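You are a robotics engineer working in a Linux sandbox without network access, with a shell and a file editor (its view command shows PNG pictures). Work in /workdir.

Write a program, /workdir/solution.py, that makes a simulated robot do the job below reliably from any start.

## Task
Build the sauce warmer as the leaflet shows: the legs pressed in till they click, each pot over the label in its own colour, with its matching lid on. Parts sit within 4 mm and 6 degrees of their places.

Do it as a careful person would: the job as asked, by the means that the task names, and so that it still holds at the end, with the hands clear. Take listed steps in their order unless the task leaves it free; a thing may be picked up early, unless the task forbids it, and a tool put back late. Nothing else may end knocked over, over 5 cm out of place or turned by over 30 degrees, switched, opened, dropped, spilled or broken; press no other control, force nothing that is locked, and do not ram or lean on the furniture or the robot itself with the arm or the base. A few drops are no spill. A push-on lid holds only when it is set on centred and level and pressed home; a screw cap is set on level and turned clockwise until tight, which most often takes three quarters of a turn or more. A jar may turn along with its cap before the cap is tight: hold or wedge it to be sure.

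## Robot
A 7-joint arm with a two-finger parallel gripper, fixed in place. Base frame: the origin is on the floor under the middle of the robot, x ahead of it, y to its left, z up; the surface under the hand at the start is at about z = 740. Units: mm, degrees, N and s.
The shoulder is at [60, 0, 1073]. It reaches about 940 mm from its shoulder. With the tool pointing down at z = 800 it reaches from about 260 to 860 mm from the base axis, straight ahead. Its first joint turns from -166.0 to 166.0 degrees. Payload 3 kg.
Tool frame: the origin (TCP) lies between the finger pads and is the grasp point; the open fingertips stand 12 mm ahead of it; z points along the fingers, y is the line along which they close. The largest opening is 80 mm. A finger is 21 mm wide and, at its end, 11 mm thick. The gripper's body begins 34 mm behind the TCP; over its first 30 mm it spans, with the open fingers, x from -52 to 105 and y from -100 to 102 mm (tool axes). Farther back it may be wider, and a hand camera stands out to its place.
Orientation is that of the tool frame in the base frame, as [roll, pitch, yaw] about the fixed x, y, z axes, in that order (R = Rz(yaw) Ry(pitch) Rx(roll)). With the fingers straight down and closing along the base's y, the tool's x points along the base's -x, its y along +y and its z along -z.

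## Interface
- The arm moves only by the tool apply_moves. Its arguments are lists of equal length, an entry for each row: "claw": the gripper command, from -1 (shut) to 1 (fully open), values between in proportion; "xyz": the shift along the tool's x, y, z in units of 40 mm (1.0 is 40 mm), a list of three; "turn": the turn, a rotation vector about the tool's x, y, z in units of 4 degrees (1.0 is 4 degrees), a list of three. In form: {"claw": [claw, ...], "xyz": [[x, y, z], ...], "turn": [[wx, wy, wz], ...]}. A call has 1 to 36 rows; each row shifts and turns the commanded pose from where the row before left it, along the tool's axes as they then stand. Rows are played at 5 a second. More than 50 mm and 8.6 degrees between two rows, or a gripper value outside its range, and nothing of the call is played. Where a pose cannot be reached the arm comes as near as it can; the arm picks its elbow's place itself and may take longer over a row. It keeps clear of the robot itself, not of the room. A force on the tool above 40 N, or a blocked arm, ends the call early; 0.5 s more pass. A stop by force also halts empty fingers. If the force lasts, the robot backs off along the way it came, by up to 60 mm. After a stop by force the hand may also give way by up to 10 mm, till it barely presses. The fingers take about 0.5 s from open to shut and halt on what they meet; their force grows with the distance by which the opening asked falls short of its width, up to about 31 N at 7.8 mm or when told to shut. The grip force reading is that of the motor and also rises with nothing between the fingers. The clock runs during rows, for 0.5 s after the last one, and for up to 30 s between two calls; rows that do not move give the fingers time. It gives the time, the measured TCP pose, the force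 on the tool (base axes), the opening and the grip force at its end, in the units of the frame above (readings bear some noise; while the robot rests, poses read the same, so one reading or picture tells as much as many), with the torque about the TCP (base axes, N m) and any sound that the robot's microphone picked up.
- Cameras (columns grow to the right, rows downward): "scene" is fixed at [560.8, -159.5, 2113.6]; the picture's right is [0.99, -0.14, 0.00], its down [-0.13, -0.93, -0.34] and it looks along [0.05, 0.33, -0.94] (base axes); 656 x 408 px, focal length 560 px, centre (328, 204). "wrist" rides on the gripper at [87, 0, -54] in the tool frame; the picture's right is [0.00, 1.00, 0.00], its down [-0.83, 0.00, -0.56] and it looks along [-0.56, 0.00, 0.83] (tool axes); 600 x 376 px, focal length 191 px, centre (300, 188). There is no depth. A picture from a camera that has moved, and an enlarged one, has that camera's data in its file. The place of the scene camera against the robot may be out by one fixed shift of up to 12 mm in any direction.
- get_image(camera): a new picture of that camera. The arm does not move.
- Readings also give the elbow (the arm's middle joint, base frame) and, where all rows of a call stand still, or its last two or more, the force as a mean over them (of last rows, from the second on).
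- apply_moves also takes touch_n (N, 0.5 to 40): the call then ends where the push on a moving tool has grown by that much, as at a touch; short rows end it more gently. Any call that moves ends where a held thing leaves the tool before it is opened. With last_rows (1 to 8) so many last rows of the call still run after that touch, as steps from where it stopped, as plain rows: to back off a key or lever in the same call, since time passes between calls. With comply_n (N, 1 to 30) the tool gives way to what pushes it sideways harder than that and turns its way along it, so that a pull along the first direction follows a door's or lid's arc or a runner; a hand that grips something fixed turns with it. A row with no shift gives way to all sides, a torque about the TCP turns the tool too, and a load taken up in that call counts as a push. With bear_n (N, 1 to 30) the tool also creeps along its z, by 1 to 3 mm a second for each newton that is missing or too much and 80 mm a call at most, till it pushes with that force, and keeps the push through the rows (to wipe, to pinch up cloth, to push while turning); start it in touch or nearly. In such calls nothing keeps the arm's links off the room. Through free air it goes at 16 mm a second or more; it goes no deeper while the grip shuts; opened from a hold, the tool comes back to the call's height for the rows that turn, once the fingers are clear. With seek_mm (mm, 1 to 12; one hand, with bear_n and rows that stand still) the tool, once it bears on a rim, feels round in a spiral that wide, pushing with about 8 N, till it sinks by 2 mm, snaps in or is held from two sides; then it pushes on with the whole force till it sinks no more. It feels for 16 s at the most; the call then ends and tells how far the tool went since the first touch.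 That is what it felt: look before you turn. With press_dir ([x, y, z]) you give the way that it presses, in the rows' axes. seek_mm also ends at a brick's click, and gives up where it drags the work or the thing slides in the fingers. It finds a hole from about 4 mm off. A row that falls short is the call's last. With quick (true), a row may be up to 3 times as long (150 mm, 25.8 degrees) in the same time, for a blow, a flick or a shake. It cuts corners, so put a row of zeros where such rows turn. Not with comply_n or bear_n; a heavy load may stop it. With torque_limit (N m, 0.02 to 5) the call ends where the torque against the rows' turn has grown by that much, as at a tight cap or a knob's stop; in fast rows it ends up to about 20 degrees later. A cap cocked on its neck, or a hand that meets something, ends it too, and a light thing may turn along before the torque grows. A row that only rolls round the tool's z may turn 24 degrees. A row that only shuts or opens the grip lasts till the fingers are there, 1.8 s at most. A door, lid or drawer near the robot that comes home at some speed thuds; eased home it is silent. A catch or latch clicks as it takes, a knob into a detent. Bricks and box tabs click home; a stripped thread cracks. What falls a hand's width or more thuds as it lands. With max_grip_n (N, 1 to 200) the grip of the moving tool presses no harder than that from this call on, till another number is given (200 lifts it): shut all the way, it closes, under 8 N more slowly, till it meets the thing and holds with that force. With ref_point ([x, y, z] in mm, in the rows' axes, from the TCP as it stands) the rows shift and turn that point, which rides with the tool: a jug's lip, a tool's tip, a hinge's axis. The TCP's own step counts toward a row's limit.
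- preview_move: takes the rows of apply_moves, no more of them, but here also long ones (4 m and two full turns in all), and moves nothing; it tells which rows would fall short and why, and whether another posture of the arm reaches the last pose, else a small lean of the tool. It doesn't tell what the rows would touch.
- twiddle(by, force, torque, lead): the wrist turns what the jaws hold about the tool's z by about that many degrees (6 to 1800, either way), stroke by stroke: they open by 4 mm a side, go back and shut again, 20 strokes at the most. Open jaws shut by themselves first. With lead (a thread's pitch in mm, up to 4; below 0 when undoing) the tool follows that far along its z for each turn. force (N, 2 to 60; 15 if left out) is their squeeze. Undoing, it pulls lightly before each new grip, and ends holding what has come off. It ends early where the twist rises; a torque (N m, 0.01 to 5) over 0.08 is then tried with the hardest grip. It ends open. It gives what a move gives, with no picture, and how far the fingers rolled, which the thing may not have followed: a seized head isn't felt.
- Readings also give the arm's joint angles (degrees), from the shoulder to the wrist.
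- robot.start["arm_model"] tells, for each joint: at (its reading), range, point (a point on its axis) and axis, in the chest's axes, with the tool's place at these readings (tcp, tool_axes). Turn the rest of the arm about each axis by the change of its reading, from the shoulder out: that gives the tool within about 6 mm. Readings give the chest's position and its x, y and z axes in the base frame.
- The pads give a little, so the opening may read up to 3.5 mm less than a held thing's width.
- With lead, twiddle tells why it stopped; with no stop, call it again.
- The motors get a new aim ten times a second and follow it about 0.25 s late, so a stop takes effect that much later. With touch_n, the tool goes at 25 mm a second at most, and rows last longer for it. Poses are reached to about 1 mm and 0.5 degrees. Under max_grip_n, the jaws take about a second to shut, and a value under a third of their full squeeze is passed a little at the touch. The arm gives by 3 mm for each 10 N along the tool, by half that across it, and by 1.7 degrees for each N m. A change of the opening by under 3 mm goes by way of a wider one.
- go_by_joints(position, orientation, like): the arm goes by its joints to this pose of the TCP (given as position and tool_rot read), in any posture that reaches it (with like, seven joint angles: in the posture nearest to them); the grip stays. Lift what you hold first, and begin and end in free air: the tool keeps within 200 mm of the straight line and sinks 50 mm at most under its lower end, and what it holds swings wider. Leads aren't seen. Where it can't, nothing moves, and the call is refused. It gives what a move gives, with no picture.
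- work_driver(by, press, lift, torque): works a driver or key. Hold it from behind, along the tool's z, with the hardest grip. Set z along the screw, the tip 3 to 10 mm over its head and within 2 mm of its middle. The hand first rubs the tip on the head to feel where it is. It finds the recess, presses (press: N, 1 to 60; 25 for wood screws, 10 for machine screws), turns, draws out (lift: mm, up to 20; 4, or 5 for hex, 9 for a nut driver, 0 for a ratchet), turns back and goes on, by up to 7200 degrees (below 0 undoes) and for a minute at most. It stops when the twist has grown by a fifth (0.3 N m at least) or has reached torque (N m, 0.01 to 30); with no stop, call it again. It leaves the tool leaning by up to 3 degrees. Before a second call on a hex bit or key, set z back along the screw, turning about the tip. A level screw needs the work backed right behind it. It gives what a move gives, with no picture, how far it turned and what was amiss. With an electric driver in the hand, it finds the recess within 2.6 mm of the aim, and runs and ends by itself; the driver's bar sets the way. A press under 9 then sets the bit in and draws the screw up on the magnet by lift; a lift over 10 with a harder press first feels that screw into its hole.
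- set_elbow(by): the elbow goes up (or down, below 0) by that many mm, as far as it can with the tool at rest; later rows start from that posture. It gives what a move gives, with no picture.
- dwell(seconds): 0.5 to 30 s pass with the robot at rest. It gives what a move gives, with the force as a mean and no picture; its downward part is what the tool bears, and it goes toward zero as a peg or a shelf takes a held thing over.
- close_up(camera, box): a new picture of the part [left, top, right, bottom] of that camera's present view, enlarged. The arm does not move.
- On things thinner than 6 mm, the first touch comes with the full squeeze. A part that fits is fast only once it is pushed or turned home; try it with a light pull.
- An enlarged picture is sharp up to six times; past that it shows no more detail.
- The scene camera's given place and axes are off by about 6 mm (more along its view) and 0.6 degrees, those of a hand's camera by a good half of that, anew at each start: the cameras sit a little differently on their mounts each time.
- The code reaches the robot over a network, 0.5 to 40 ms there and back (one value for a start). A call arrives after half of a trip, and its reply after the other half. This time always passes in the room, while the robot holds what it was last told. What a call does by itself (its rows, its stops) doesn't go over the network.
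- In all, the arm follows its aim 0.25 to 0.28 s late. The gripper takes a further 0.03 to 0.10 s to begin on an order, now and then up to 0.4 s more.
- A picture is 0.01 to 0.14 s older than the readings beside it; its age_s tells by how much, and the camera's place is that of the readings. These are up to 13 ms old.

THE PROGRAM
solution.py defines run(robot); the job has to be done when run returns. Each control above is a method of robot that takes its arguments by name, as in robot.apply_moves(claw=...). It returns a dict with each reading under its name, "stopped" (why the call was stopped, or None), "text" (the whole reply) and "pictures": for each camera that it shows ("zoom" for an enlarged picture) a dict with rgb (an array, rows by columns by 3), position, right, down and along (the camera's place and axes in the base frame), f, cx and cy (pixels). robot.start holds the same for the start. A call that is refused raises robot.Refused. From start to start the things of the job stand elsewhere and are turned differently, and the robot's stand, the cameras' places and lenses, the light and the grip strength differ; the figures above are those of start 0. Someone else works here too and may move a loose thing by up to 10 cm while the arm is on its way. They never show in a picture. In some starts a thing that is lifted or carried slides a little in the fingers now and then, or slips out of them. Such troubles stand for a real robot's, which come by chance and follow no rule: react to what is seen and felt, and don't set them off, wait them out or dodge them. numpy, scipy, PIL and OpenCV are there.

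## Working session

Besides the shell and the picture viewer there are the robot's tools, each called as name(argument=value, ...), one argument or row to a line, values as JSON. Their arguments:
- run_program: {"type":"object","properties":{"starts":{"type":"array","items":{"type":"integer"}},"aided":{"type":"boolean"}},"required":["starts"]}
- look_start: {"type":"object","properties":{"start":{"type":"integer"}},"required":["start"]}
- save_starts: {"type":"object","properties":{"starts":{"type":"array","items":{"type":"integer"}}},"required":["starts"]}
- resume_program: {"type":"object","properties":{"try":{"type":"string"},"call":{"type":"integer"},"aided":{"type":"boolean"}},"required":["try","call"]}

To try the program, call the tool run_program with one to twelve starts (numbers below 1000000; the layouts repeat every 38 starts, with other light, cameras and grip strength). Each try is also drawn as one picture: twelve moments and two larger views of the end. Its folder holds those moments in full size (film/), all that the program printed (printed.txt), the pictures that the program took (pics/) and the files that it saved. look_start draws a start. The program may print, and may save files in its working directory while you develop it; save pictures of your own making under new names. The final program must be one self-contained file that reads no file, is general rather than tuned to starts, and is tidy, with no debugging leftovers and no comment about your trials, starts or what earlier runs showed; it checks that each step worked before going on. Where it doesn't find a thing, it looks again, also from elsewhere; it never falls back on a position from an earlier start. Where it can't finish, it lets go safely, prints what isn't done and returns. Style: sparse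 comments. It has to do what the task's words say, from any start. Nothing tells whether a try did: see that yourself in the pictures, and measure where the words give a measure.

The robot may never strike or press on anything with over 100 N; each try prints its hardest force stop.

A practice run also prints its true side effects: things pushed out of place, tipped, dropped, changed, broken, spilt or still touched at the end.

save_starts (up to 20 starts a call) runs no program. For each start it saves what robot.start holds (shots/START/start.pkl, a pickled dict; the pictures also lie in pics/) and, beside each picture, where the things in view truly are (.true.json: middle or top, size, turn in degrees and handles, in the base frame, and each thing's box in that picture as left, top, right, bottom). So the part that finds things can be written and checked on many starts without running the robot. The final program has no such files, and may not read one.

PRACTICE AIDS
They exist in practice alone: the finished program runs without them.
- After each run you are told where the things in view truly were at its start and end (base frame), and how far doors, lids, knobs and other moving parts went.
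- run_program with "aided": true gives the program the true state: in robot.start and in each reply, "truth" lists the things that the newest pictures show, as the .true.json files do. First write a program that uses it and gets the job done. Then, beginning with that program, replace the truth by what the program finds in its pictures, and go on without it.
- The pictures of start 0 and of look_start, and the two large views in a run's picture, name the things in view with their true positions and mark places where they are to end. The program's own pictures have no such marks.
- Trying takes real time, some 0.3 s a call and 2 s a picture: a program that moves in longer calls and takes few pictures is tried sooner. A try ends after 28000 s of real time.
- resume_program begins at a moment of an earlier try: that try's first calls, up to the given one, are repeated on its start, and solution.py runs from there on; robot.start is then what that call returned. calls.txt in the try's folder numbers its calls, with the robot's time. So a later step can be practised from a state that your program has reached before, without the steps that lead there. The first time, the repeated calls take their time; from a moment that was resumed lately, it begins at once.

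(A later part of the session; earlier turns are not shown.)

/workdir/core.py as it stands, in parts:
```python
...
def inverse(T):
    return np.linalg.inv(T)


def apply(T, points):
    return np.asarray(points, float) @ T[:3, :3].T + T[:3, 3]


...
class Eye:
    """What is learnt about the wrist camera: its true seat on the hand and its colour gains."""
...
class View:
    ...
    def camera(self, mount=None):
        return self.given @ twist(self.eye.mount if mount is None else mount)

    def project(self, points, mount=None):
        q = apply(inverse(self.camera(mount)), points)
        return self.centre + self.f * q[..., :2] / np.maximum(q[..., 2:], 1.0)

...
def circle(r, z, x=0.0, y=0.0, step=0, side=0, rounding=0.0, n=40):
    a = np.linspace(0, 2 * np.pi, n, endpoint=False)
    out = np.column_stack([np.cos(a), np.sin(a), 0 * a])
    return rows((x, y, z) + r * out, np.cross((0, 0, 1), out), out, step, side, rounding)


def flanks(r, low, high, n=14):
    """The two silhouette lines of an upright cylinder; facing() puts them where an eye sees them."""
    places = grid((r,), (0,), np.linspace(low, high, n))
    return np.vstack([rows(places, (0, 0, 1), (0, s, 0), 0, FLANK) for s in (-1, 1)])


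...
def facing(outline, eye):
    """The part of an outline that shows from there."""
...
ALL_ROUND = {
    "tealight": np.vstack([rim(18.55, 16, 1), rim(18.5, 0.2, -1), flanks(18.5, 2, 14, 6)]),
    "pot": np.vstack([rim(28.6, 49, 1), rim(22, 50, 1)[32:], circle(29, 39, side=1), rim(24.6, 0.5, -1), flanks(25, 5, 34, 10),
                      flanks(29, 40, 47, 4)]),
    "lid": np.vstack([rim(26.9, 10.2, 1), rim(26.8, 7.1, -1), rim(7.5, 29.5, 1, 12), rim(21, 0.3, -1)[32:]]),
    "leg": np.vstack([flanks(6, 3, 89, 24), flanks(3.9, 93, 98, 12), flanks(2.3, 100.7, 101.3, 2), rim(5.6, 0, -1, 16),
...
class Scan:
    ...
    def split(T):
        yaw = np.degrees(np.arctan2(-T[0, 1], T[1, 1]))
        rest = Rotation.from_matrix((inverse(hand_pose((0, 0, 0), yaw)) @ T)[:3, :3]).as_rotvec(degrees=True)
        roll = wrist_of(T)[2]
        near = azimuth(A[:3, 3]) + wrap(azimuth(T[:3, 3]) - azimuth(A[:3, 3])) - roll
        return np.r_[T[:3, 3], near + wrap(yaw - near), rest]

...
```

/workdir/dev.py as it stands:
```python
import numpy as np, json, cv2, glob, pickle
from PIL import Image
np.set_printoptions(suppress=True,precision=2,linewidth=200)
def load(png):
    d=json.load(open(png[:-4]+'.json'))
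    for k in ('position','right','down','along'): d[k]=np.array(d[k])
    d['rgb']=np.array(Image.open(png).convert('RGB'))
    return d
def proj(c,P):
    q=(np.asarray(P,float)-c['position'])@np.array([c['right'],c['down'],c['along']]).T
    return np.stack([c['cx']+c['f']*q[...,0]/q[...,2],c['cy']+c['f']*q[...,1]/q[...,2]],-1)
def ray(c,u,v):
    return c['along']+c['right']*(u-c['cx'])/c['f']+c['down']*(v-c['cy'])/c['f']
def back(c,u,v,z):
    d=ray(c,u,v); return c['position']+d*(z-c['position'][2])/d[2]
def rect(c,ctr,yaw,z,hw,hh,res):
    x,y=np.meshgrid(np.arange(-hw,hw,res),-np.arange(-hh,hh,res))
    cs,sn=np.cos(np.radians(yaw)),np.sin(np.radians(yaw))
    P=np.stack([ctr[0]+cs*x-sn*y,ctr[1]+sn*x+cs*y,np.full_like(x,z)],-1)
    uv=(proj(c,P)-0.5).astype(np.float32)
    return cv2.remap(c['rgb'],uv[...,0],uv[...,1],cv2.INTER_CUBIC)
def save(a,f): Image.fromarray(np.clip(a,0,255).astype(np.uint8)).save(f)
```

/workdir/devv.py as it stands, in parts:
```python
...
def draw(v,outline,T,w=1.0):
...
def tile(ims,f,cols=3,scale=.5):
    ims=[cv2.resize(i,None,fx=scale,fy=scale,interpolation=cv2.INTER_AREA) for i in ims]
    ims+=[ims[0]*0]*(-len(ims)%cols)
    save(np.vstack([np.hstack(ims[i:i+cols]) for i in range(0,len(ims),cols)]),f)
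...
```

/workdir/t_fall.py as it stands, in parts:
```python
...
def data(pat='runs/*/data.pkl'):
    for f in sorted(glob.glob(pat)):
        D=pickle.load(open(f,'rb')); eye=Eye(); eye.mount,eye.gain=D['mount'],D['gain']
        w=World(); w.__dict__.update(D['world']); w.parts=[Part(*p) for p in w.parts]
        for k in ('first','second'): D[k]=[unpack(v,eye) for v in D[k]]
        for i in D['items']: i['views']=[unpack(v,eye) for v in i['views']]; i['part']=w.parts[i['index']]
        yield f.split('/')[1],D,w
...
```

run_program(
  starts=[38,39,40,41,43,44,46,48],
  aided=true,
)

```text
start 38: the program ran to its end; ended at 145 s after 121 calls; force stops 0; side effects: none; picture: runs/028_start38/film.png
truly, at the start (base frame, mm): slate base middle [495.0, 489.0, 751.0], turned 38.0 degrees; warmer plate middle [260.0, 658.0, 758.0], turned 51.0 degrees; tealight middle [410.0, 295.0, 748.0], turned -176.0 degrees; red sauce pot middle [802.0, 124.0, 769.0], turned 135.0 degrees; red pot lid middle [719.0, 54.0, 759.0], turned 116.0 degrees; tealight middle [469.0, 206.0, 748.0], turned -68.0 degrees; black sauce pot middle [904.0, 202.0, 769.0], turned 155.0 degrees; black pot lid middle [629.0, 317.0, 755.0], turned 173.0 degrees; tealight middle [778.0, 257.0, 752.0], turned -116.0 degrees; pink sauce pot middle [890.0, 90.0, 765.0], turned -122.0 degrees; pink pot lid middle [711.0, 363.0, 755.0], turned 164.0 degrees; warmer leg middle [288.0, 518.0, 800.0], turned 141.0 degrees; warmer leg middle [326.0, 565.0, 800.0], turned 141.0 degrees; warmer leg middle [364.0, 611.0, 800.0], turned 141.0 degrees; warmer leg middle [402.0, 657.0, 800.0], turned 141.0 degrees; green pot tray middle [750.0, 177.0, 747.0], turned -45.0 degrees
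truly, at the end (base frame, mm): slate base middle [494.0, 489.0, 751.0], turned 38.0 degrees; warmer plate middle [260.0, 658.0, 758.0], turned 51.0 degrees; red sauce pot middle [802.0, 124.0, 769.0], turned 135.0 degrees; red pot lid middle [719.0, 54.0, 759.0], turned 116.0 degrees; tealight middle [469.0, 206.0, 748.0], turned -68.0 degrees; black sauce pot middle [904.0, 202.0, 769.0], turned 155.0 degrees; black pot lid middle [629.0, 317.0, 755.0], turned 173.0 degrees; tealight middle [778.0, 257.0, 752.0], turned -116.0 degrees; pink sauce pot middle [890.0, 90.0, 765.0], turned -122.0 degrees; pink pot lid middle [711.0, 363.0, 755.0], turned 164.0 degrees; warmer leg middle [607.0, 546.0, 800.0], turned 123.0 degrees; warmer leg middle [565.0, 599.0, 800.0], turned 128.0 degrees; warmer leaflet middle [752.0, 617.0, 873.0], turned -43.0 degrees; green leg tray middle [287.0, 635.0, 753.0], turned -39.0 degrees; green napkin middle [405.0, 958.0, 755.0]
Done.

start 39: the program ran to its end; ended at 155 s after 126 calls; force stops 0; side effects: none; picture: runs/028_start39/film.png
truly, at the start (base frame, mm): slate base middle [441.0, 442.0, 751.0], turned 147.0 degrees; warmer plate middle [120.0, 661.0, 758.0], turned 49.0 degrees; tealight middle [585.0, 18.0, 752.0], turned 128.0 degrees; red sauce pot middle [755.0, 92.0, 765.0], turned 129.0 degrees; red pot lid middle [604.0, 106.0, 759.0], turned -47.0 degrees; tealight middle [236.0, 416.0, 748.0], turned 75.0 degrees; black sauce pot middle [731.0, 195.0, 769.0], turned 135.0 degrees; black pot lid middle [496.0, 148.0, 759.0], turned -22.0 degrees; tealight middle [354.0, 239.0, 748.0], turned 37.0 degrees; pink sauce pot middle [752.0, 296.0, 765.0], turned -158.0 degrees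; pink pot lid middle [371.0, 318.0, 755.0], turned -140.0 degrees; warmer leg middle [143.0, 520.0, 800.0], turned 139.0 degrees; warmer leg middle [183.0, 565.0, 800.0], turned 139.0 degrees; warmer leg middle [223.0, 610.0, 800.0], turned 139.0 degrees; warmer leg middle [262.0, 655.0, 800.0], turned 139.0 degrees; green leg tray middle [147.0, 637.0, 753.0], turned -41.0 degrees
truly, at the end (base frame, mm): slate base middle [441.0, 442.0, 751.0], turned 147.0 degrees; warmer plate middle [120.0, 661.0, 758.0], turned 49.0 degrees; tealight middle [585.0, 18.0, 752.0], turned 128.0 degrees; red sauce pot middle [755.0, 92.0, 765.0], turned 129.0 degrees; red pot lid middle [604.0, 106.0, 759.0], turned -47.0 degrees; tealight middle [236.0, 416.0, 748.0], turned 75.0 degrees; black sauce pot middle [731.0, 195.0, 769.0], turned 135.0 degrees; black pot lid middle [496.0, 148.0, 759.0], turned -22.0 degrees; tealight middle [354.0, 239.0, 748.0], turned 37.0 degrees; pink sauce pot middle [752.0, 296.0, 765.0], turned -158.0 degrees; pink pot lid middle [371.0, 318.0, 755.0], turned -140.0 degrees; warmer leg middle [559.0, 396.0, 800.0], turned 97.0 degrees; warmer leg middle [522.0, 339.0, 800.0], turned 97.0 degrees; warmer leg middle [351.0, 531.0, 800.0], turned 127.0 degrees; warmer leg middle [314.0, 474.0, 800.0], turned -123.0 degrees; green leg tray middle [147.0, 637.0, 753.0], turned -41.0 degrees
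Done.

start 40: the program ran to its end; ended at 1604 s after 984 calls; force stops 0; side effects: none; picture: runs/028_start40/film.png
truly, at the start (base frame, mm): slate base middle [522.0, 351.0, 751.0], turned -52.0 degrees; warmer plate middle [258.0, 586.0, 758.0], turned 39.0 degrees; tealight middle [837.0, 180.0, 752.0], turned -143.0 degrees; red sauce pot middle [929.0, 67.0, 765.0], turned 47.0 degrees; red pot lid middle [533.0, 140.0, 755.0], turned 2.0 degrees; tealight middle [389.0, 216.0, 748.0], turned 136.0 degrees; black sauce pot middle [686.0, 390.0, 765.0], turned -167.0 degrees; black pot lid middle [709.0, 4.0, 759.0], turned 44.0 degrees; tealight middle [845.0, -34.0, 748.0], turned -101.0 degrees; pink sauce pot middle [452.0, 180.0, 765.0], turned -139.0 degrees; pink pot lid middle [754.0, 192.0, 759.0], turned 42.0 degrees; warmer leg middle [257.0, 443.0, 800.0], turned 129.0 degrees; warmer leg middle [304.0, 481.0, 800.0], turned 129.0 degrees; warmer leg middle [351.0, 519.0, 800.0], turned 129.0 degrees; warmer leg middle [397.0, 556.0, 800.0], turned 129.0 degrees
truly, at the end (base frame, mm): slate base middle [409.0, 357.0, 751.0], turned -33.0 degrees; warmer plate middle [226.0, 608.0, 758.0], turned 37.0 degrees; tealight middle [837.0, 180.0, 752.0], turned -143.0 degrees; red sauce pot middle [929.0, 67.0, 765.0], turned 47.0 degrees; red pot lid middle [533.0, 140.0, 755.0], turned 2.0 degrees; tealight middle [389.0, 216.0, 748.0], turned 136.0 degrees; black sauce pot middle [686.0, 390.0, 765.0], turned -167.0 degrees; black pot lid middle [709.0, 4.0, 759.0], turned 44.0 degrees; tealight middle [845.0, -34.0, 748.0], turned -101.0 degrees; pink sauce pot middle [452.0, 180.0, 765.0], turned -139.0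 degrees; pink pot lid middle [754.0, 192.0, 759.0], turned 42.0 degrees; warmer leg middle [294.0, 457.0, 755.0], turned -88.0 degrees; warmer leg middle [291.0, 403.0, 800.0], turned 138.0 degrees; warmer leg middle [499.0, 269.0, 800.0], turned 99.0 degrees; warmer leg middle [327.0, 460.0, 800.0], turned 83.0 degrees; green leg tray middle [244.0, 582.0, 753.0], turned -53.0 degrees
Setback: the leg isn't held any more
Setback: the leg doesn't go in
Setback: the leg doesn't go in
Setback: the leg isn't where it was
Setback: the leg isn't where it was
Setback: the leg isn't where it was
Setback: the leg isn't where it was
Setback: the leg isn't where it was
Setback: the leg isn't where it was
Setback: the leg isn't where it was
Not done: leg 4

start 41: the program ran to its end; ended at 951 s after 596 calls; force stops 0; side effects: none; picture: runs/028_start41/film.png
truly, at the start (base frame, mm): slate base middle [551.0, 390.0, 751.0], turned -46.0 degrees; warmer plate middle [273.0, 643.0, 758.0], turned 50.0 degrees; tealight middle [667.0, 199.0, 752.0], turned -42.0 degrees; red sauce pot middle [794.0, -11.0, 765.0], turned -166.0 degrees; red pot lid middle [744.0, 175.0, 759.0], turned 111.0 degrees; tealight middle [651.0, 469.0, 748.0], turned -65.0 degrees; black sauce pot middle [831.0, 136.0, 769.0], turned 2.0 degrees; black pot lid middle [707.0, 260.0, 759.0], turned -108.0 degrees; tealight middle [605.0, 531.0, 748.0], turned 122.0 degrees; pink sauce pot middle [731.0, 54.0, 769.0], turned 135.0 degrees; pink pot lid middle [487.0, 275.0, 755.0], turned 93.0 degrees; warmer leg middle [300.0, 503.0, 800.0], turned 140.0 degrees; warmer leg middle [339.0, 549.0, 800.0], turned 140.0 degrees; warmer leg middle [377.0, 595.0, 800.0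], turned 140.0 degrees; warmer leg middle [416.0, 642.0, 800.0], turned 140.0 degrees; green leg tray middle [300.0, 620.0, 753.0], turned -40.0 degrees
truly, at the end (base frame, mm): slate base middle [523.0, 399.0, 751.0], turned -47.0 degrees; warmer plate middle [273.0, 643.0, 758.0], turned 50.0 degrees; tealight middle [667.0, 199.0, 752.0], turned -42.0 degrees; red sauce pot middle [794.0, -11.0, 765.0], turned -166.0 degrees; red pot lid middle [744.0, 175.0, 759.0], turned 111.0 degrees; tealight middle [651.0, 469.0, 748.0], turned -65.0 degrees; black sauce pot middle [831.0, 136.0, 769.0], turned 2.0 degrees; black pot lid middle [707.0, 260.0, 759.0], turned -108.0 degrees; tealight middle [605.0, 531.0, 748.0], turned 122.0 degrees; pink sauce pot middle [731.0, 54.0, 769.0], turned 135.0 degrees; pink pot lid middle [487.0, 275.0, 755.0], turned 93.0 degrees; warmer leg middle [420.0, 473.0, 800.0], turned 122.0 degrees; warmer leg middle [470.0, 519.0, 800.0], turned 126.0 degrees; warmer leg middle [432.0, 492.0, 768.0], turned -155.0 degrees; warmer leg middle [589.0, 291.0, 800.0], turned 108.0 degrees; green leg tray middle [300.0, 620.0, 753.0], turned -40.0 degrees
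Setback: the leg doesn't go in
Setback: the leg couldn't be stood up
Setback: the leg couldn't be stood up
Setback: the leg couldn't be stood up
Setback: the leg couldn't be stood up
Setback: the leg isn't where it was
Setback: the leg couldn't be stood up
Setback: the leg couldn't be stood up
Setback: the leg couldn't be stood up
Setback: the leg couldn't be stood up
Not done: leg 4

start 43: the program ran to its end; ended at 524 s after 391 calls; force stops 0; side effects: none; picture: runs/028_start43/film.png
truly, at the start (base frame, mm): slate base middle [244.0, 540.0, 751.0], turned -45.0 degrees; warmer plate middle [-7.0, 794.0, 758.0], turned 43.0 degrees; tealight middle [261.0, 324.0, 748.0], turned -57.0 degrees; red sauce pot middle [620.0, 465.0, 765.0], turned 99.0 degrees; red pot lid middle [371.0, 325.0, 759.0], turned 136.0 degrees; tealight middle [181.0, 440.0, 748.0], turned 90.0 degrees; black sauce pot middle [360.0, 585.0, 765.0], turned -43.0 degrees; black pot lid middle [540.0, 180.0, 755.0], turned 37.0 degrees; tealight middle [212.0, 365.0, 748.0], turned 78.0 degrees; pink sauce pot middle [484.0, 110.0, 765.0], turned 57.0 degrees; pink pot lid middle [470.0, 276.0, 759.0], turned -129.0 degrees; warmer leg middle [3.0, 653.0, 800.0], turned 133.0 degrees; warmer leg middle [46.0, 694.0, 800.0], turned 133.0 degrees; warmer leg middle [90.0, 735.0, 800.0], turned 133.0 degrees; warmer leg middle [133.0, 776.0, 800.0], turned 133.0 degrees; green pot tray middle [467.0, 318.0, 747.0], turned -45.0 degrees
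truly, at the end (base frame, mm): slate base middle [244.0, 539.0, 751.0], turned -45.0 degrees; warmer plate middle [-8.0, 794.0, 758.0], turned 43.0 degrees; red sauce pot middle [620.0, 465.0, 765.0], turned 99.0 degrees; black sauce pot middle [360.0, 585.0, 765.0], turned -43.0 degrees; black pot lid middle [540.0, 180.0, 755.0], turned 37.0 degrees; pink sauce pot middle [484.0, 110.0, 765.0], turned 57.0 degrees; pink pot lid middle [470.0, 276.0, 759.0], turned -129.0 degrees; warmer leg middle [8.0, 651.0, 787.0], turned -173.0 degrees; warmer leg middle [187.0, 657.0, 800.0], turned 105.0 degrees; warmer leg middle [139.0, 609.0, 800.0], turned 130.0 degrees; warmer leg middle [133.0, 776.0, 800.0], turned 133.0 degrees; green leg tray middle [17.0, 769.0, 753.0], turned -47.0 degrees
Setback: the leg doesn't go in
Setback: the leg isn't where it was
Setback: the leg isn't where it was
Setback: the leg wasn't gripped
Setback: the leg isn't where it was
Setback: the leg isn't where it was
Setback: the leg isn't where it was
Setback: the leg isn't where it was
Setback: the leg isn't where it was
Setback: the leg isn't where it was
Not done: leg 3, leg 4

start 44: the program ran to its end; ended at 245 s after 209 calls; force stops 0; side effects: none; picture: runs/028_start44/film.png
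truly, at the start (base frame, mm): slate base middle [213.0, 548.0, 751.0], turned 32.0 degrees; warmer plate middle [-27.0, 816.0, 758.0], turned 37.0 degrees; tealight middle [314.0, 443.0, 748.0], turned 125.0 degrees; red sauce pot middle [542.0, 368.0, 769.0], turned 41.0 degrees; red pot lid middle [413.0, 540.0, 755.0], turned 104.0 degrees; tealight middle [226.0, 333.0, 748.0], turned 35.0 degrees; black sauce pot middle [697.0, 309.0, 765.0], turned -19.0 degrees; black pot lid middle [474.0, 111.0, 755.0], turned 164.0 degrees; tealight middle [607.0, 484.0, 748.0], turned -155.0 degrees; pink sauce pot middle [448.0, 195.0, 769.0], turned 135.0 degrees; pink pot lid middle [413.0, 317.0, 759.0], turned -40.0 degrees; warmer leg middle [-33.0, 674.0, 800.0], turned 127.0 degrees; warmer leg middle [15.0, 710.0, 800.0], turned 127.0 degrees; warmer leg middle [63.0, 746.0, 800.0], turned 127.0 degrees; warmer leg middle [111.0, 783.0, 800.0], turned 127.0 degrees
truly, at the end (base frame, mm): slate base middle [213.0, 547.0, 751.0], turned 32.0 degrees; warmer plate middle [-27.0, 816.0, 758.0], turned 37.0 degrees; tealight middle [314.0, 443.0, 748.0], turned 125.0 degrees; red sauce pot middle [542.0, 368.0, 769.0], turned 41.0 degrees; red pot lid middle [413.0, 540.0, 755.0], turned 104.0 degrees; tealight middle [226.0, 333.0, 748.0], turned 35.0 degrees; black sauce pot middle [697.0, 309.0, 765.0], turned -19.0 degrees; black pot lid middle [474.0, 111.0, 755.0], turned 164.0 degrees; tealight middle [607.0, 484.0, 748.0], turned -155.0 degrees; pink sauce pot middle [448.0, 195.0, 769.0], turned 135.0 degrees; pink pot lid middle [413.0, 317.0, 759.0], turned -40.0 degrees; warmer leg middle [121.0, 460.0, 800.0], turned 117.0 degrees; warmer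 leg middle [331.0, 592.0, 800.0], turned 105.0 degrees; warmer leg middle [295.0, 649.0, 800.0], turned 67.0 degrees; warmer leaflet middle [488.0, 756.0, 873.0], turned -44.0 degrees; green leg tray middle [-6.0, 788.0, 753.0], turned -53.0 degrees
Done.

start 46: the program ran to its end; ended at 161 s after 129 calls; force stops 0; side effects: none; picture: runs/028_start46/film.png
truly, at the start (base frame, mm): slate base middle [681.0, 14.0, 751.0], turned 72.0 degrees; warmer plate middle [590.0, 402.0, 758.0], turned 9.0 degrees; tealight middle [685.0, -375.0, 752.0], turned -137.0 degrees; red sauce pot middle [525.0, -461.0, 765.0], turned -163.0 degrees; red pot lid middle [657.0, -255.0, 759.0], turned -57.0 degrees; tealight middle [789.0, -446.0, 748.0], turned 175.0 degrees; black sauce pot middle [811.0, -359.0, 765.0], turned 62.0 degrees; black pot lid middle [504.0, -375.0, 759.0], turned 91.0 degrees; tealight middle [470.0, -2.0, 748.0], turned -23.0 degrees; pink sauce pot middle [479.0, -136.0, 765.0], turned -156.0 degrees; pink pot lid middle [824.0, -241.0, 755.0], turned 16.0 degrees; warmer leg middle [520.0, 279.0, 800.0], turned 99.0 degrees; warmer leg middle [579.0, 289.0, 800.0], turned 99.0 degrees; warmer leg middle [638.0, 299.0, 800.0], turned 99.0 degrees; warmer leg middle [697.0, 309.0, 800.0], turned 99.0 degrees; green pot tray middle [605.0, -305.0, 747.0], turned -90.0 degrees
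truly, at the end (base frame, mm): slate base middle [680.0, 14.0, 751.0], turned 72.0 degrees; warmer plate middle [590.0, 402.0, 758.0], turned 9.0 degrees; tealight middle [685.0, -375.0, 752.0], turned -137.0 degrees; red sauce pot middle [525.0, -461.0, 765.0], turned -163.0 degrees; red pot lid middle [657.0, -255.0, 759.0], turned -57.0 degrees; tealight middle [789.0, -446.0, 748.0], turned 175.0 degrees; black sauce pot middle [811.0, -359.0, 765.0], turned 62.0 degrees; black pot lid middle [504.0, -375.0, 759.0], turned 91.0 degrees; tealight middle [470.0, -2.0, 748.0], turned -23.0 degrees; pink pot lid middle [824.0, -241.0, 755.0], turned 16.0 degrees; warmer leg middle [743.0, 124.0, 800.0], turned 81.0 degrees; warmer leg middle [679.0, 145.0, 800.0], turned 107.0 degrees; warmer leaflet middle [907.0, 29.0, 873.0], turned -87.0 degrees; green leg tray middle [596.0, 368.0, 753.0], turned -81.0 degrees; green napkin middle [914.0, 491.0, 755.0]
Done.

start 48: the program ran to its end; ended at 1380 s after 774 calls; force stops 0; side effects: none; picture: runs/028_start48/film.png
truly, at the start (base frame, mm): slate base middle [517.0, 49.0, 751.0], turned -94.0 degrees; warmer plate middle [507.0, 440.0, 758.0], turned -7.0 degrees; tealight middle [624.0, -209.0, 752.0], turned 24.0 degrees; red sauce pot middle [522.0, -402.0, 765.0], turned 49.0 degrees; red pot lid middle [364.0, -65.0, 755.0], turned -69.0 degrees; tealight middle [370.0, 12.0, 748.0], turned 91.0 degrees; black sauce pot middle [434.0, -171.0, 769.0], turned -103.0 degrees; black pot lid middle [360.0, -409.0, 755.0], turned 124.0 degrees; tealight middle [715.0, -356.0, 748.0], turned 107.0 degrees; pink sauce pot middle [383.0, -264.0, 769.0], turned -17.0 degrees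; pink pot lid middle [488.0, -285.0, 759.0], turned 156.0 degrees; warmer leg middle [404.0, 342.0, 800.0], turned 83.0 degrees; warmer leg middle [463.0, 334.0, 800.0], turned 83.0 degrees; warmer leg middle [523.0, 327.0, 800.0], turned 83.0 degrees; warmer leg middle [582.0, 319.0, 800.0], turned 83.0 degrees; green leg tray middle [503.0, 405.0, 753.0], turned -97.0 degrees
truly, at the end (base frame, mm): slate base middle [517.0, 49.0, 751.0], turned -94.0 degrees; warmer plate middle [503.0, 450.0, 758.0], turned -7.0 degrees; tealight middle [624.0, -209.0, 752.0], turned 24.0 degrees; red sauce pot middle [522.0, -402.0, 765.0], turned 49.0 degrees; red pot lid middle [364.0, -65.0, 755.0], turned -69.0 degrees; tealight middle [370.0, 12.0, 748.0], turned 91.0 degrees; black sauce pot middle [434.0, -171.0, 769.0], turned -103.0 degrees; black pot lid middle [360.0, -409.0, 755.0], turned 124.0 degrees; tealight middle [715.0, -356.0, 748.0], turned 107.0 degrees; pink sauce pot middle [383.0, -264.0, 769.0], turned -17.0 degrees; pink pot lid middle [488.0, -285.0, 759.0], turned 156.0 degrees; warmer leg middle [568.0, 170.0, 800.0], turned 124.0 degrees; warmer leg middle [459.0, 350.0, 800.0], turned 83.0 degrees; warmer leg middle [519.0, 173.0, 768.0], turned 39.0 degrees; warmer leg middle [500.0, 174.0, 800.0], turned 71.0 degrees; green leg tray middle [499.0, 416.0, 753.0], turned -97.0 degrees
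Setback: the leg doesn't go in
Setback: the leg isn't where it was
Setback: the leg has moved
Setback: the leg isn't where it was
Setback: the leg has moved
Setback: the leg isn't where it was
Setback: the leg has moved
Setback: the leg isn't where it was
Setback: the leg isn't where it was
Setback: the leg isn't where it was
Not done: leg 3, leg 4
```

```bash
cd /workdir; for s in 38 39 44 46; do echo == $s; grep -E "grip leg|at grip|set leg|pressed" runs/028_start$s/log.txt | sed -E 's/ +/ /g' | cut -c1-90 | awk '/grip leg/{printf "\n%s tilt %s |",$1,$7} /at grip/{sub(/.*at grip/,"");sub(/gap.*/,"");printf "%s",$0} /set leg/{sub(/.*set leg/," S");printf "%s",$0} /pressed/{sub(/.*pressed leg/," P");printf "%s",$0}' | cut -c1-400; echo; done; for s in 40 41 43 48; do echo == $s; grep -E "grip leg|at grip|set leg|pressed|SETB" runs/028_start$s/log.txt | sed -E 's/ +/ /g' | cut -c1-90 | awk '/grip leg/{printf "\n%s tilt %s |",$1,$7} /at grip/{sub(/.*at grip/,"");sub(/gap.*/,"");printf "%s",$0} /set leg/{sub(/.*set leg/," S");printf "%s",$0} /pressed/{sub(/.*pressed leg/," P");printf "%s",$0} /SETB/{printf "\n%s",$0}' | cut -c1-420 | head -9; echo; done
```

```text
== 38

[24 tilt -0.00 | [-0.45 -0.67 -0.09]  S True [ 0.34 -0.33 0. ] True
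[48 tilt 8.66 | [-0.58 -0.57 -0.55]  S True [-0.3 0.07 0.1 ] True
[72 tilt -0.00 | [-0.78 0.43 1.31]  S True [ 0.38 -0.38 0.2 ] True
[97 tilt -7.51 | [0.23 0.75 0.59]  S True [ 0.35 -0.35 0.4 ] True

== 39

[24 tilt -0.00 | [-0.45 -0.51 0.5 ]  S True [-0.21 0.5 0. ] True
[49 tilt 5.21 | [-0.17 -0.22 0.47]  S True [0.22 0.67 0. ] True
[76 tilt -0.00 | [ 0.58 -0.81 -0.01]  S True [ 0.42 -0.03 -0. ] True
[100 tilt 16.57 | [-0.81 -0.11 -0.4 ]  S True [0.67 0.38 0.2 ] True

== 44

[24 tilt -0.00 | [ 1.02 -1.02 0.19]  S True [-1.14 0.46 1.2 ] False P [-0.74 0.76 -0.1 ] True
[50 tilt -11.43 | [ 1.82 -1.32 0.54]  S True [-0.44 1.26 13.8 ] False P [ 1.06 -0.04 3.6 ] False S True [ 0.66 0.26 12.7 ] False P [0.66 0.66 2.2 ] False S True [-0.48 -0.34 13.8 ] False P [-0.48 0.16 13.8 ] False S True [ 0.82 1.16 13.5 ] False P [2.12 0.06 3.2 ] False S True [ 0.52 1.06 13.9 ] False P [ 1.02 1.06 13.8 ] False S True [-1.38 0.66 13.9 ] False P [-1.68 0.36 13.9 ] False S True [-1.
[150 tilt -0.00 | [-0.57 0.69 0.85]  S True [-0.46 0.58 0.9 ] True
[177 tilt -15.33 | [ 0.23 -0.02 0.21]  S True [-0.3 0.27 13.4 ] False P [ 0.6 0.57 12.3 ] False S True [ 0. -0.23 0.4 ] True

== 46

[24 tilt -0.00 | [-0.56 -0.47 -0.95]  S True [0.09 0.59 0. ] True
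[49 tilt -2.68 | [-0.22 0.03 -1.98]  S True [-0.29 0.58 -0.2 ] True
[75 tilt -0.00 | [-1.02 0.51 -0.04]  S True [ 0.58 0.57 12.8 ] False P [0.58 0.27 2.8 ] False S True [-0.32 0.57 0.1 ] True
[104 tilt 26.05 | [ 0.84 -0.88 0.4 ]  S True [-0.4 0.74 -0.3 ] True

== 40

[24 tilt -0.00 | [-0.6 0.07 0.22] 
[32 51s] SETBACK the leg isn't held any more
[47 tilt -0.00 | [ 0.29 -1.11 0.03]  S True [-0.43 0.43 14. ] False P [ 0.87 0.83 13.5 ] False S True [-0.63 -0.67 13.7 ] False P [-0.53 0.43 12.9 ] False S True [ 0.87 -0.2 13.2 ] False P [ 1.27 -0.4 12.4 ] False S True [ 1.27 0.6 12.1 ] False P [ 1.77 0.6 11.8 ] False S True [-0.23 1.8 11.8 ] False P [-0.13 2.3 11.3 ] False S True [-0.63 1.4 10.9 ] False P [-0.13 2.3 10.4 ] False S True [-1.13 -0.1 10.4 ] False P [
[190 252s] SETBACK the leg doesn't go in
[287 tilt -0.00 |
[289 tilt -0.00 | [-0.38 -0.43 -0.47]  S True [0.4 0.18 0.6 ] True
[316 tilt 15.00 | S True [0.25 0.33 3.5 ] False P [ 1.55 1.43 -2.3 ] False S False [ 0.15 1.03 -6.2 ] False P [ 0.05 1.23 -17.5 ] False S False [ 2.1 -0.18 -8.7 ] False P [ 1.1 -0.48 -18.4 ] False S False [ 0.3 0.12 -8.8 ] False P [ 1.1 0.52 -17.6 ] False S False [ 1.6 0.42 -10.7 ] False P [ 0.9 2.32 -19.1 ] False S False [-0. 1.42 -8.9 ] False P [ 0.1 0.22 -18.8 ] False S False [ -1.1 -1.68 -10.1 ] False P [ -1.1 -0
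[472 644s] SETBACK the leg doesn't go in

== 41

[24 tilt -0.00 | [-1.52 -0.16 1.46]  S True [-0.48 0.45 0.1 ] True
[50 tilt -18.37 | [-0.45 0.25 -0.14]  S True [-0.3 0.04 0. ] True
[77 tilt -0.00 | [ 0.75 -0.45 0.52]  S True [-1.63 -0.13 14.2 ] False P [ 0.57 1.97 13.7 ] False S True [ 0.47 -0.03 13.6 ] False P [ 0.97 0.17 13.7 ] False S True [ 0.83 0.83 13.3 ] False P [ 3.03 1.43 12.6 ] False S True [ 1.83 1.53 12.7 ] False P [ 1.83 1.53 12.3 ] False S True [ 0.83 0.53 11.7 ] False P [ 2.63 1.53 10.9 ] False S True [ 0.33 1.93 10.3 ] False P [1.13 1.43 9.5 ] False S True [-2.67 1.03 9.1 ] Fals
[217 276s] SETBACK the leg doesn't go in
[259 tilt -30.00 |
[263 361s] SETBACK the leg couldn't be stood up
[290 tilt -0.00 |
[296 417s] SETBACK the leg couldn't be stood up

== 43

[24 tilt -0.00 | [ 0.69 -0.12 -0.82]  S True [-0.76 0.44 0.8 ] True
[48 tilt -24.25 | [ 2.51 -0.22 -0.82]  S True [ 0.05 -0.58 14.19] False P [ 0.15 0.22 13.79] False S True [ 0.25 -0.48 13.99] False P [-0.15 0.02 13.99] False S True [-0.05 -0.42 13.99] False P [-0.15 0.08 13.89] False S True [ 1.25 -0.32 13.89] False P [ 1.55 0.48 13.79] False S True [ 0.55 0.98 13.89] False P [ 0.75 0.98 13.89] False S True [-0.35 0.88 13.89] False P [-0.55 1.08 13.79] False S True [-0.55 -0.82 13.
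[176 213s] SETBACK the leg doesn't go in
[199 tilt -20.11 |
[201 250s] SETBACK the leg isn't where it was
[236 tilt -13.78 |
[238 tilt -13.78 |
[240 320s] SETBACK the leg isn't where it was

== 48

[24 tilt -0.00 | [-0.6 -1.03 -0.07]  S True [ 0.64 -0.43 0. ] True
[50 tilt 27.64 | [-0.06 0.06 0.93]  S True [-0.22 -0.3 14.3 ] False P [ 0.98 0.1 14. ] False S True [-0.12 0.2 14.3 ] False P [ 0.38 0.5 14. ] False S True [ 0.34 0.14 13.8 ] False P [ 0.74 0.74 14. ] False S True [ 1.04 -0.66 14.2 ] False P [ 2.34 -0.36 13.9 ] False S True [ 0.94 1.24 13.7 ] False P [ 1.64 1.24 13.7 ] False S True [-0.86 1.04 13.8 ] False P [-0.76 1.44 13.5 ] False S True [-0.76 0.14 13.5 ] False P 
[183 230s] SETBACK the leg doesn't go in
[245 tilt 9.99 |
[247 361s] SETBACK the leg isn't where it was
[306 tilt -3.65 |
[313 488s] SETBACK the leg has moved
[372 tilt 15.59 |
```

```bash
cd /workdir; cat > hd.py <<'E'
from devv import *
def samples(pattern='runs/028_*'):
    for d in sorted(glob.glob(pattern)):
        try: D=pickle.load(open(d+'/data.pkl','rb'))
        except FileNotFoundError: continue
        C={c[0]:c for c in pickle.load(open(d+'/calls.pkl','rb'))}
        files=[f for f in sorted(glob.glob(d+'/pics/*.png'),key=lambda f:int(f.split('/')[-1].split('_')[0])) if not f.split('/')[-1].startswith('000_') and 'scene' not in f]
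        for s in D:
            eye=Eye(); eye.mount,eye.gain=s['mount'],s['gain']
            s['V']=[View(load(files[i]),eye,t,g) for i,t,g in s['views']]; s['run']=d
            # truth in the tool frame, averaged over the four looks
            P=[];tl=[]
            for m,v in zip((7,5,3,1),s['V']):
                T=[t for t in C[s['n']-m][3]['truth'] if t['name']=='warmer leg']
                if not T: continue
                t=min(T,key=lambda t:np.linalg.norm(np.array(t['centre'])-v.tool[:3,3])); P.append(apply(inverse(v.tool),t['centre'])); tl.append(t['tilt'])
            s['true']=np.mean(P,0) if P else np.full(3,np.nan); s['tilt']=np.mean(tl) if tl else np.nan
            yield s
if __name__=='__main__':
    np.set_printoptions(suppress=True,precision=1,linewidth=200)
    ims=[]
    for i,s in enumerate(samples()):
        print(i,s['run'][5:],s['n'],'pitch %.0f'%np.degrees(np.arctan2(s['held'][0,2],-s['held'][2,2])),'true-held',s['true']-apply(s['held'],(0,0,52)),'tilt',s['tilt'])
        if i%4==1 and len(ims)<12:
            v=s['V'][0]; im=draw(v,core.ALL_ROUND['leg'],v.tool@s['held']); ims.append(im[:,400:800])
    tile(ims,'tmp/h.png',6,.65)
E
python3 hd.py
```

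```text
0 028_start38 42 pitch -0 true-held [ 0.2 -0.3  0.2] tilt 0.0
1 028_start38 66 pitch 9 true-held [0.5 0.2 0.1] tilt 0.0
2 028_start38 90 pitch -0 true-held [0.1 0.2 0.4] tilt 0.0
3 028_start38 115 pitch -8 true-held [ 0.5 -0.2  0.1] tilt 0.0
4 028_start39 43 pitch -0 true-held [-0.3  0.1  0.1] tilt 0.0
5 028_start39 69 pitch 5 true-held [-0.1 -0.2  0.1] tilt 0.0
6 028_start39 94 pitch -0 true-held [-0.2  0.2 -0. ] tilt 0.0
7 028_start39 119 pitch 17 true-held [-0.6 -0.  -0. ] tilt 0.0
8 028_start40 67 pitch -0 true-held [0.5 0.6 0.2] tilt 1.0
9 028_start40 90 pitch -0 true-held [ 3.3 -0.1 -1.2] tilt 5.0
10 028_start40 137 pitch -0 true-held [13.5  0.1 -4.6] tilt 22.0
11 028_start40 308 pitch -0 true-held [-0.6  0.1  0.1] tilt 0.0
12 028_start40 335 pitch 15 true-held [11.6  0.2  7.2] tilt 36.25
13 028_start40 346 pitch 15 true-held [ 9.5 -0.1  7.8] tilt 33.0
14 028_start40 367 pitch 15 true-held [22.9 -0.3 -0.1] tilt 57.0
15 028_start40 418 pitch 15 true-held [23.6 -0.1 -0.3] tilt 59.0
16 028_start40 577 pitch 27 true-held [ 0.4 -0.   0.3] tilt 0.25
17 028_start40 728 pitch -0 true-held [ 0.2  0.2 -0.2] tilt 0.0
18 028_start41 42 pitch -0 true-held [ 0.7 -0.2  0.2] tilt 0.0
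19 028_start41 69 pitch -18 true-held [0.4 0.3 0. ] tilt 0.0
20 028_start41 95 pitch -0 true-held [0.3 0.2 0.3] tilt 0.0
21 028_start41 116 pitch -0 true-held [ 4.8  0.1 -0.7] tilt 6.0
22 028_start41 165 pitch -0 true-held [19.5  0.1 -7.6] tilt 31.0
23 028_start41 457 pitch -0 true-held [-0.1  0.2 -0.2] tilt 0.0
24 028_start43 42 pitch -0 true-held [ 1.4 -0.1  0.1] tilt 0.0
25 028_start43 67 pitch -24 true-held [ 1.1  0.2 -0.3] tilt 0.0
26 028_start43 87 pitch -24 true-held [ 2.4  0.4 -0.9] tilt 3.0
27 028_start43 128 pitch -24 true-held [ 4.6  0.1 -2.4] tilt 6.0
28 028_start43 274 pitch 23 true-held [0.3 0.1 0.1] tilt 0.0
29 028_start44 42 pitch -0 true-held [ 1.1 -0.   0. ] tilt 0.0
30 028_start44 69 pitch -11 true-held [ 2.4 -0.  -0.8] tilt 0.25
31 028_start44 91 pitch -11 true-held [ 2.7 -0.1 -0.5] tilt 0.0
32 028_start44 138 pitch -11 true-held [ 2.5  0.  -0.8] tilt 0.0
33 028_start44 169 pitch -0 true-held [0.7 0.1 0.2] tilt 0.0
34 028_start44 195 pitch -15 true-held [0.4 0.1 0. ] tilt 0.0
35 028_start46 43 pitch -0 true-held [ 0.2  0.5 -0.1] tilt 0.5
36 028_start46 67 pitch -3 true-held [-0.4  0.1 -0.2] tilt 0.0
37 028_start46 94 pitch -0 true-held [0.2 0.1 0.3] tilt 0.0
38 028_start46 122 pitch 26 true-held [0.6 0.2 0.4] tilt 0.0
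39 028_start48 42 pitch -0 true-held [ 0.2 -0.   0.1] tilt 0.5
40 028_start48 69 pitch 28 true-held [ 1.3 -0.1  0.8] tilt 0.0
41 028_start48 89 pitch 28 true-held [ 2.5 -0.   1.4] tilt 3.0
42 028_start48 136 pitch 28 true-held [ 9.4 -0.1  3.2] tilt 15.0
43 028_start48 706 pitch -25 true-held [ 1.4 -0.1 -0.7] tilt 1.0
```

View /workdir/tmp/h.png

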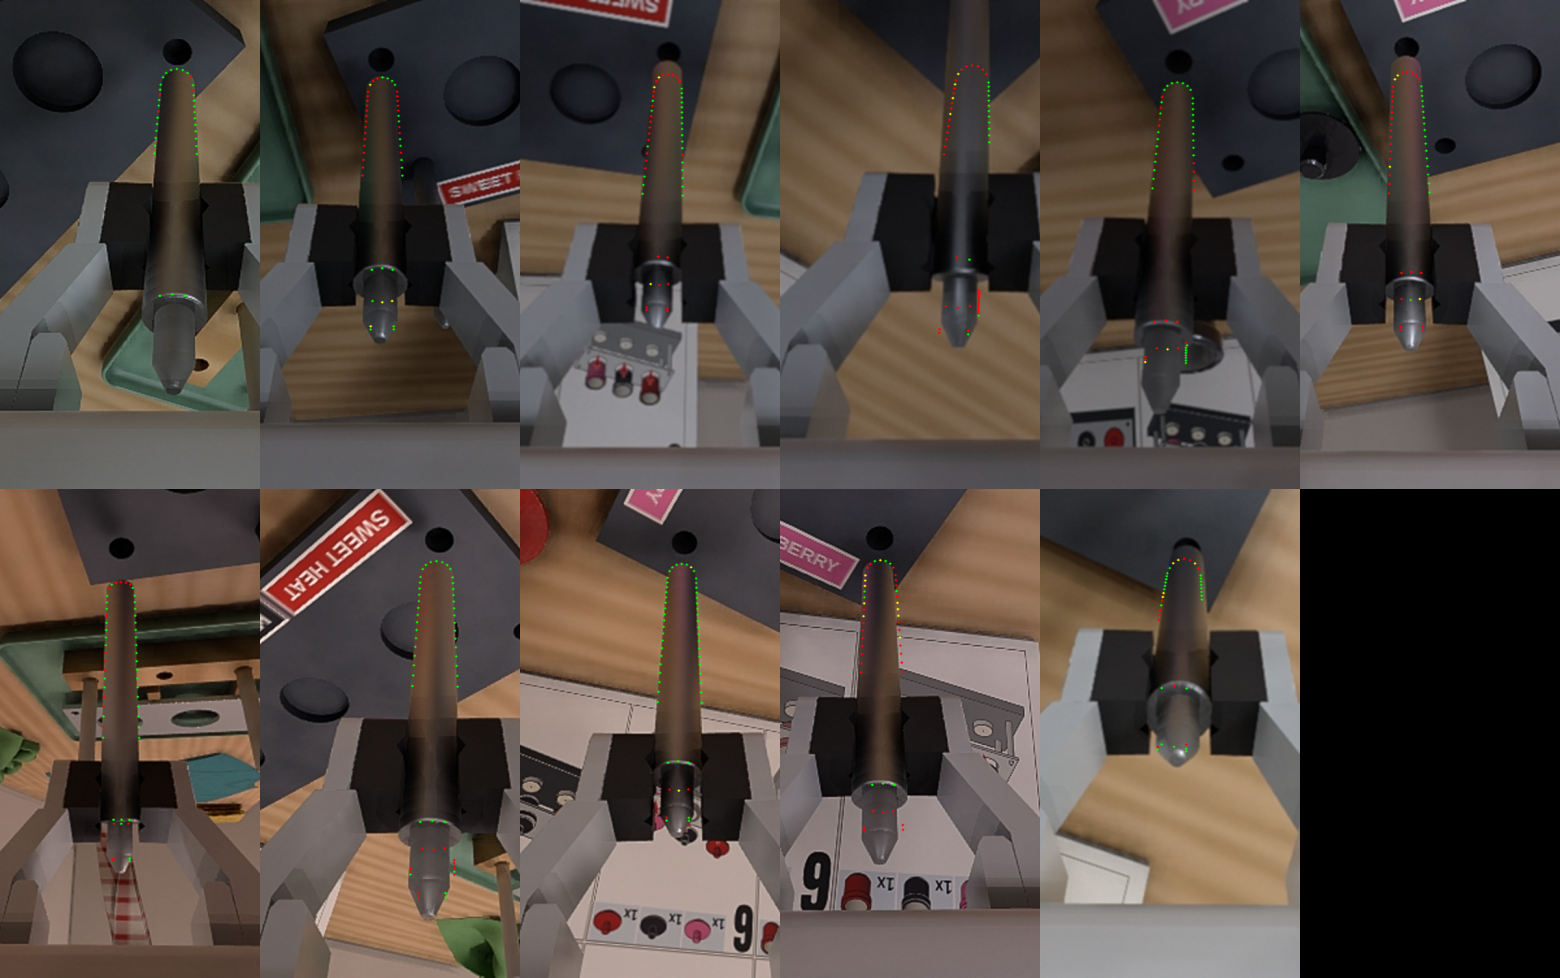

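```bash
cd /workdir; cat > t_top.py <<'E'
from hd import *
ims=[]
for i,s in enumerate(samples()):
    if i not in (0,2,6,11,19,7): continue
    v=s['V'][0]; T=v.tool@s['held']
    im=np.clip(v.raw*1.6,0,255).astype(np.uint8); c=v.project(apply(T,[(0,0,96)]))[0]; S=7
    x0,y0=int(c[0]-35),int(c[1]-55); im=cv2.resize(np.pad(im,((0,60),(0,0),(0,0)))[y0:y0+100,x0:x0+70],None,fx=S,fy=S,interpolation=cv2.INTER_CUBIC)
    eye=apply(inverse(T),v.camera()[:3,3])
    O=np.vstack([circle(5.8,91.6),flanks(6,84,91,5),flanks(3.9,93,98.5,6),flanks(2.6,101.3,101.3,1),circle(1.5,104,n=8)])
    for uv in v.project(apply(T,facing(O,eye)[:,:3])): cv2.circle(im,tuple((((uv-(x0,y0))*S)).astype(int)),2,(0,255,0),-1)
    ims.append(im)
tile(ims,'tmp/h.png',3,.85)
E
python3 t_top.py
```

```text
(no output)
```

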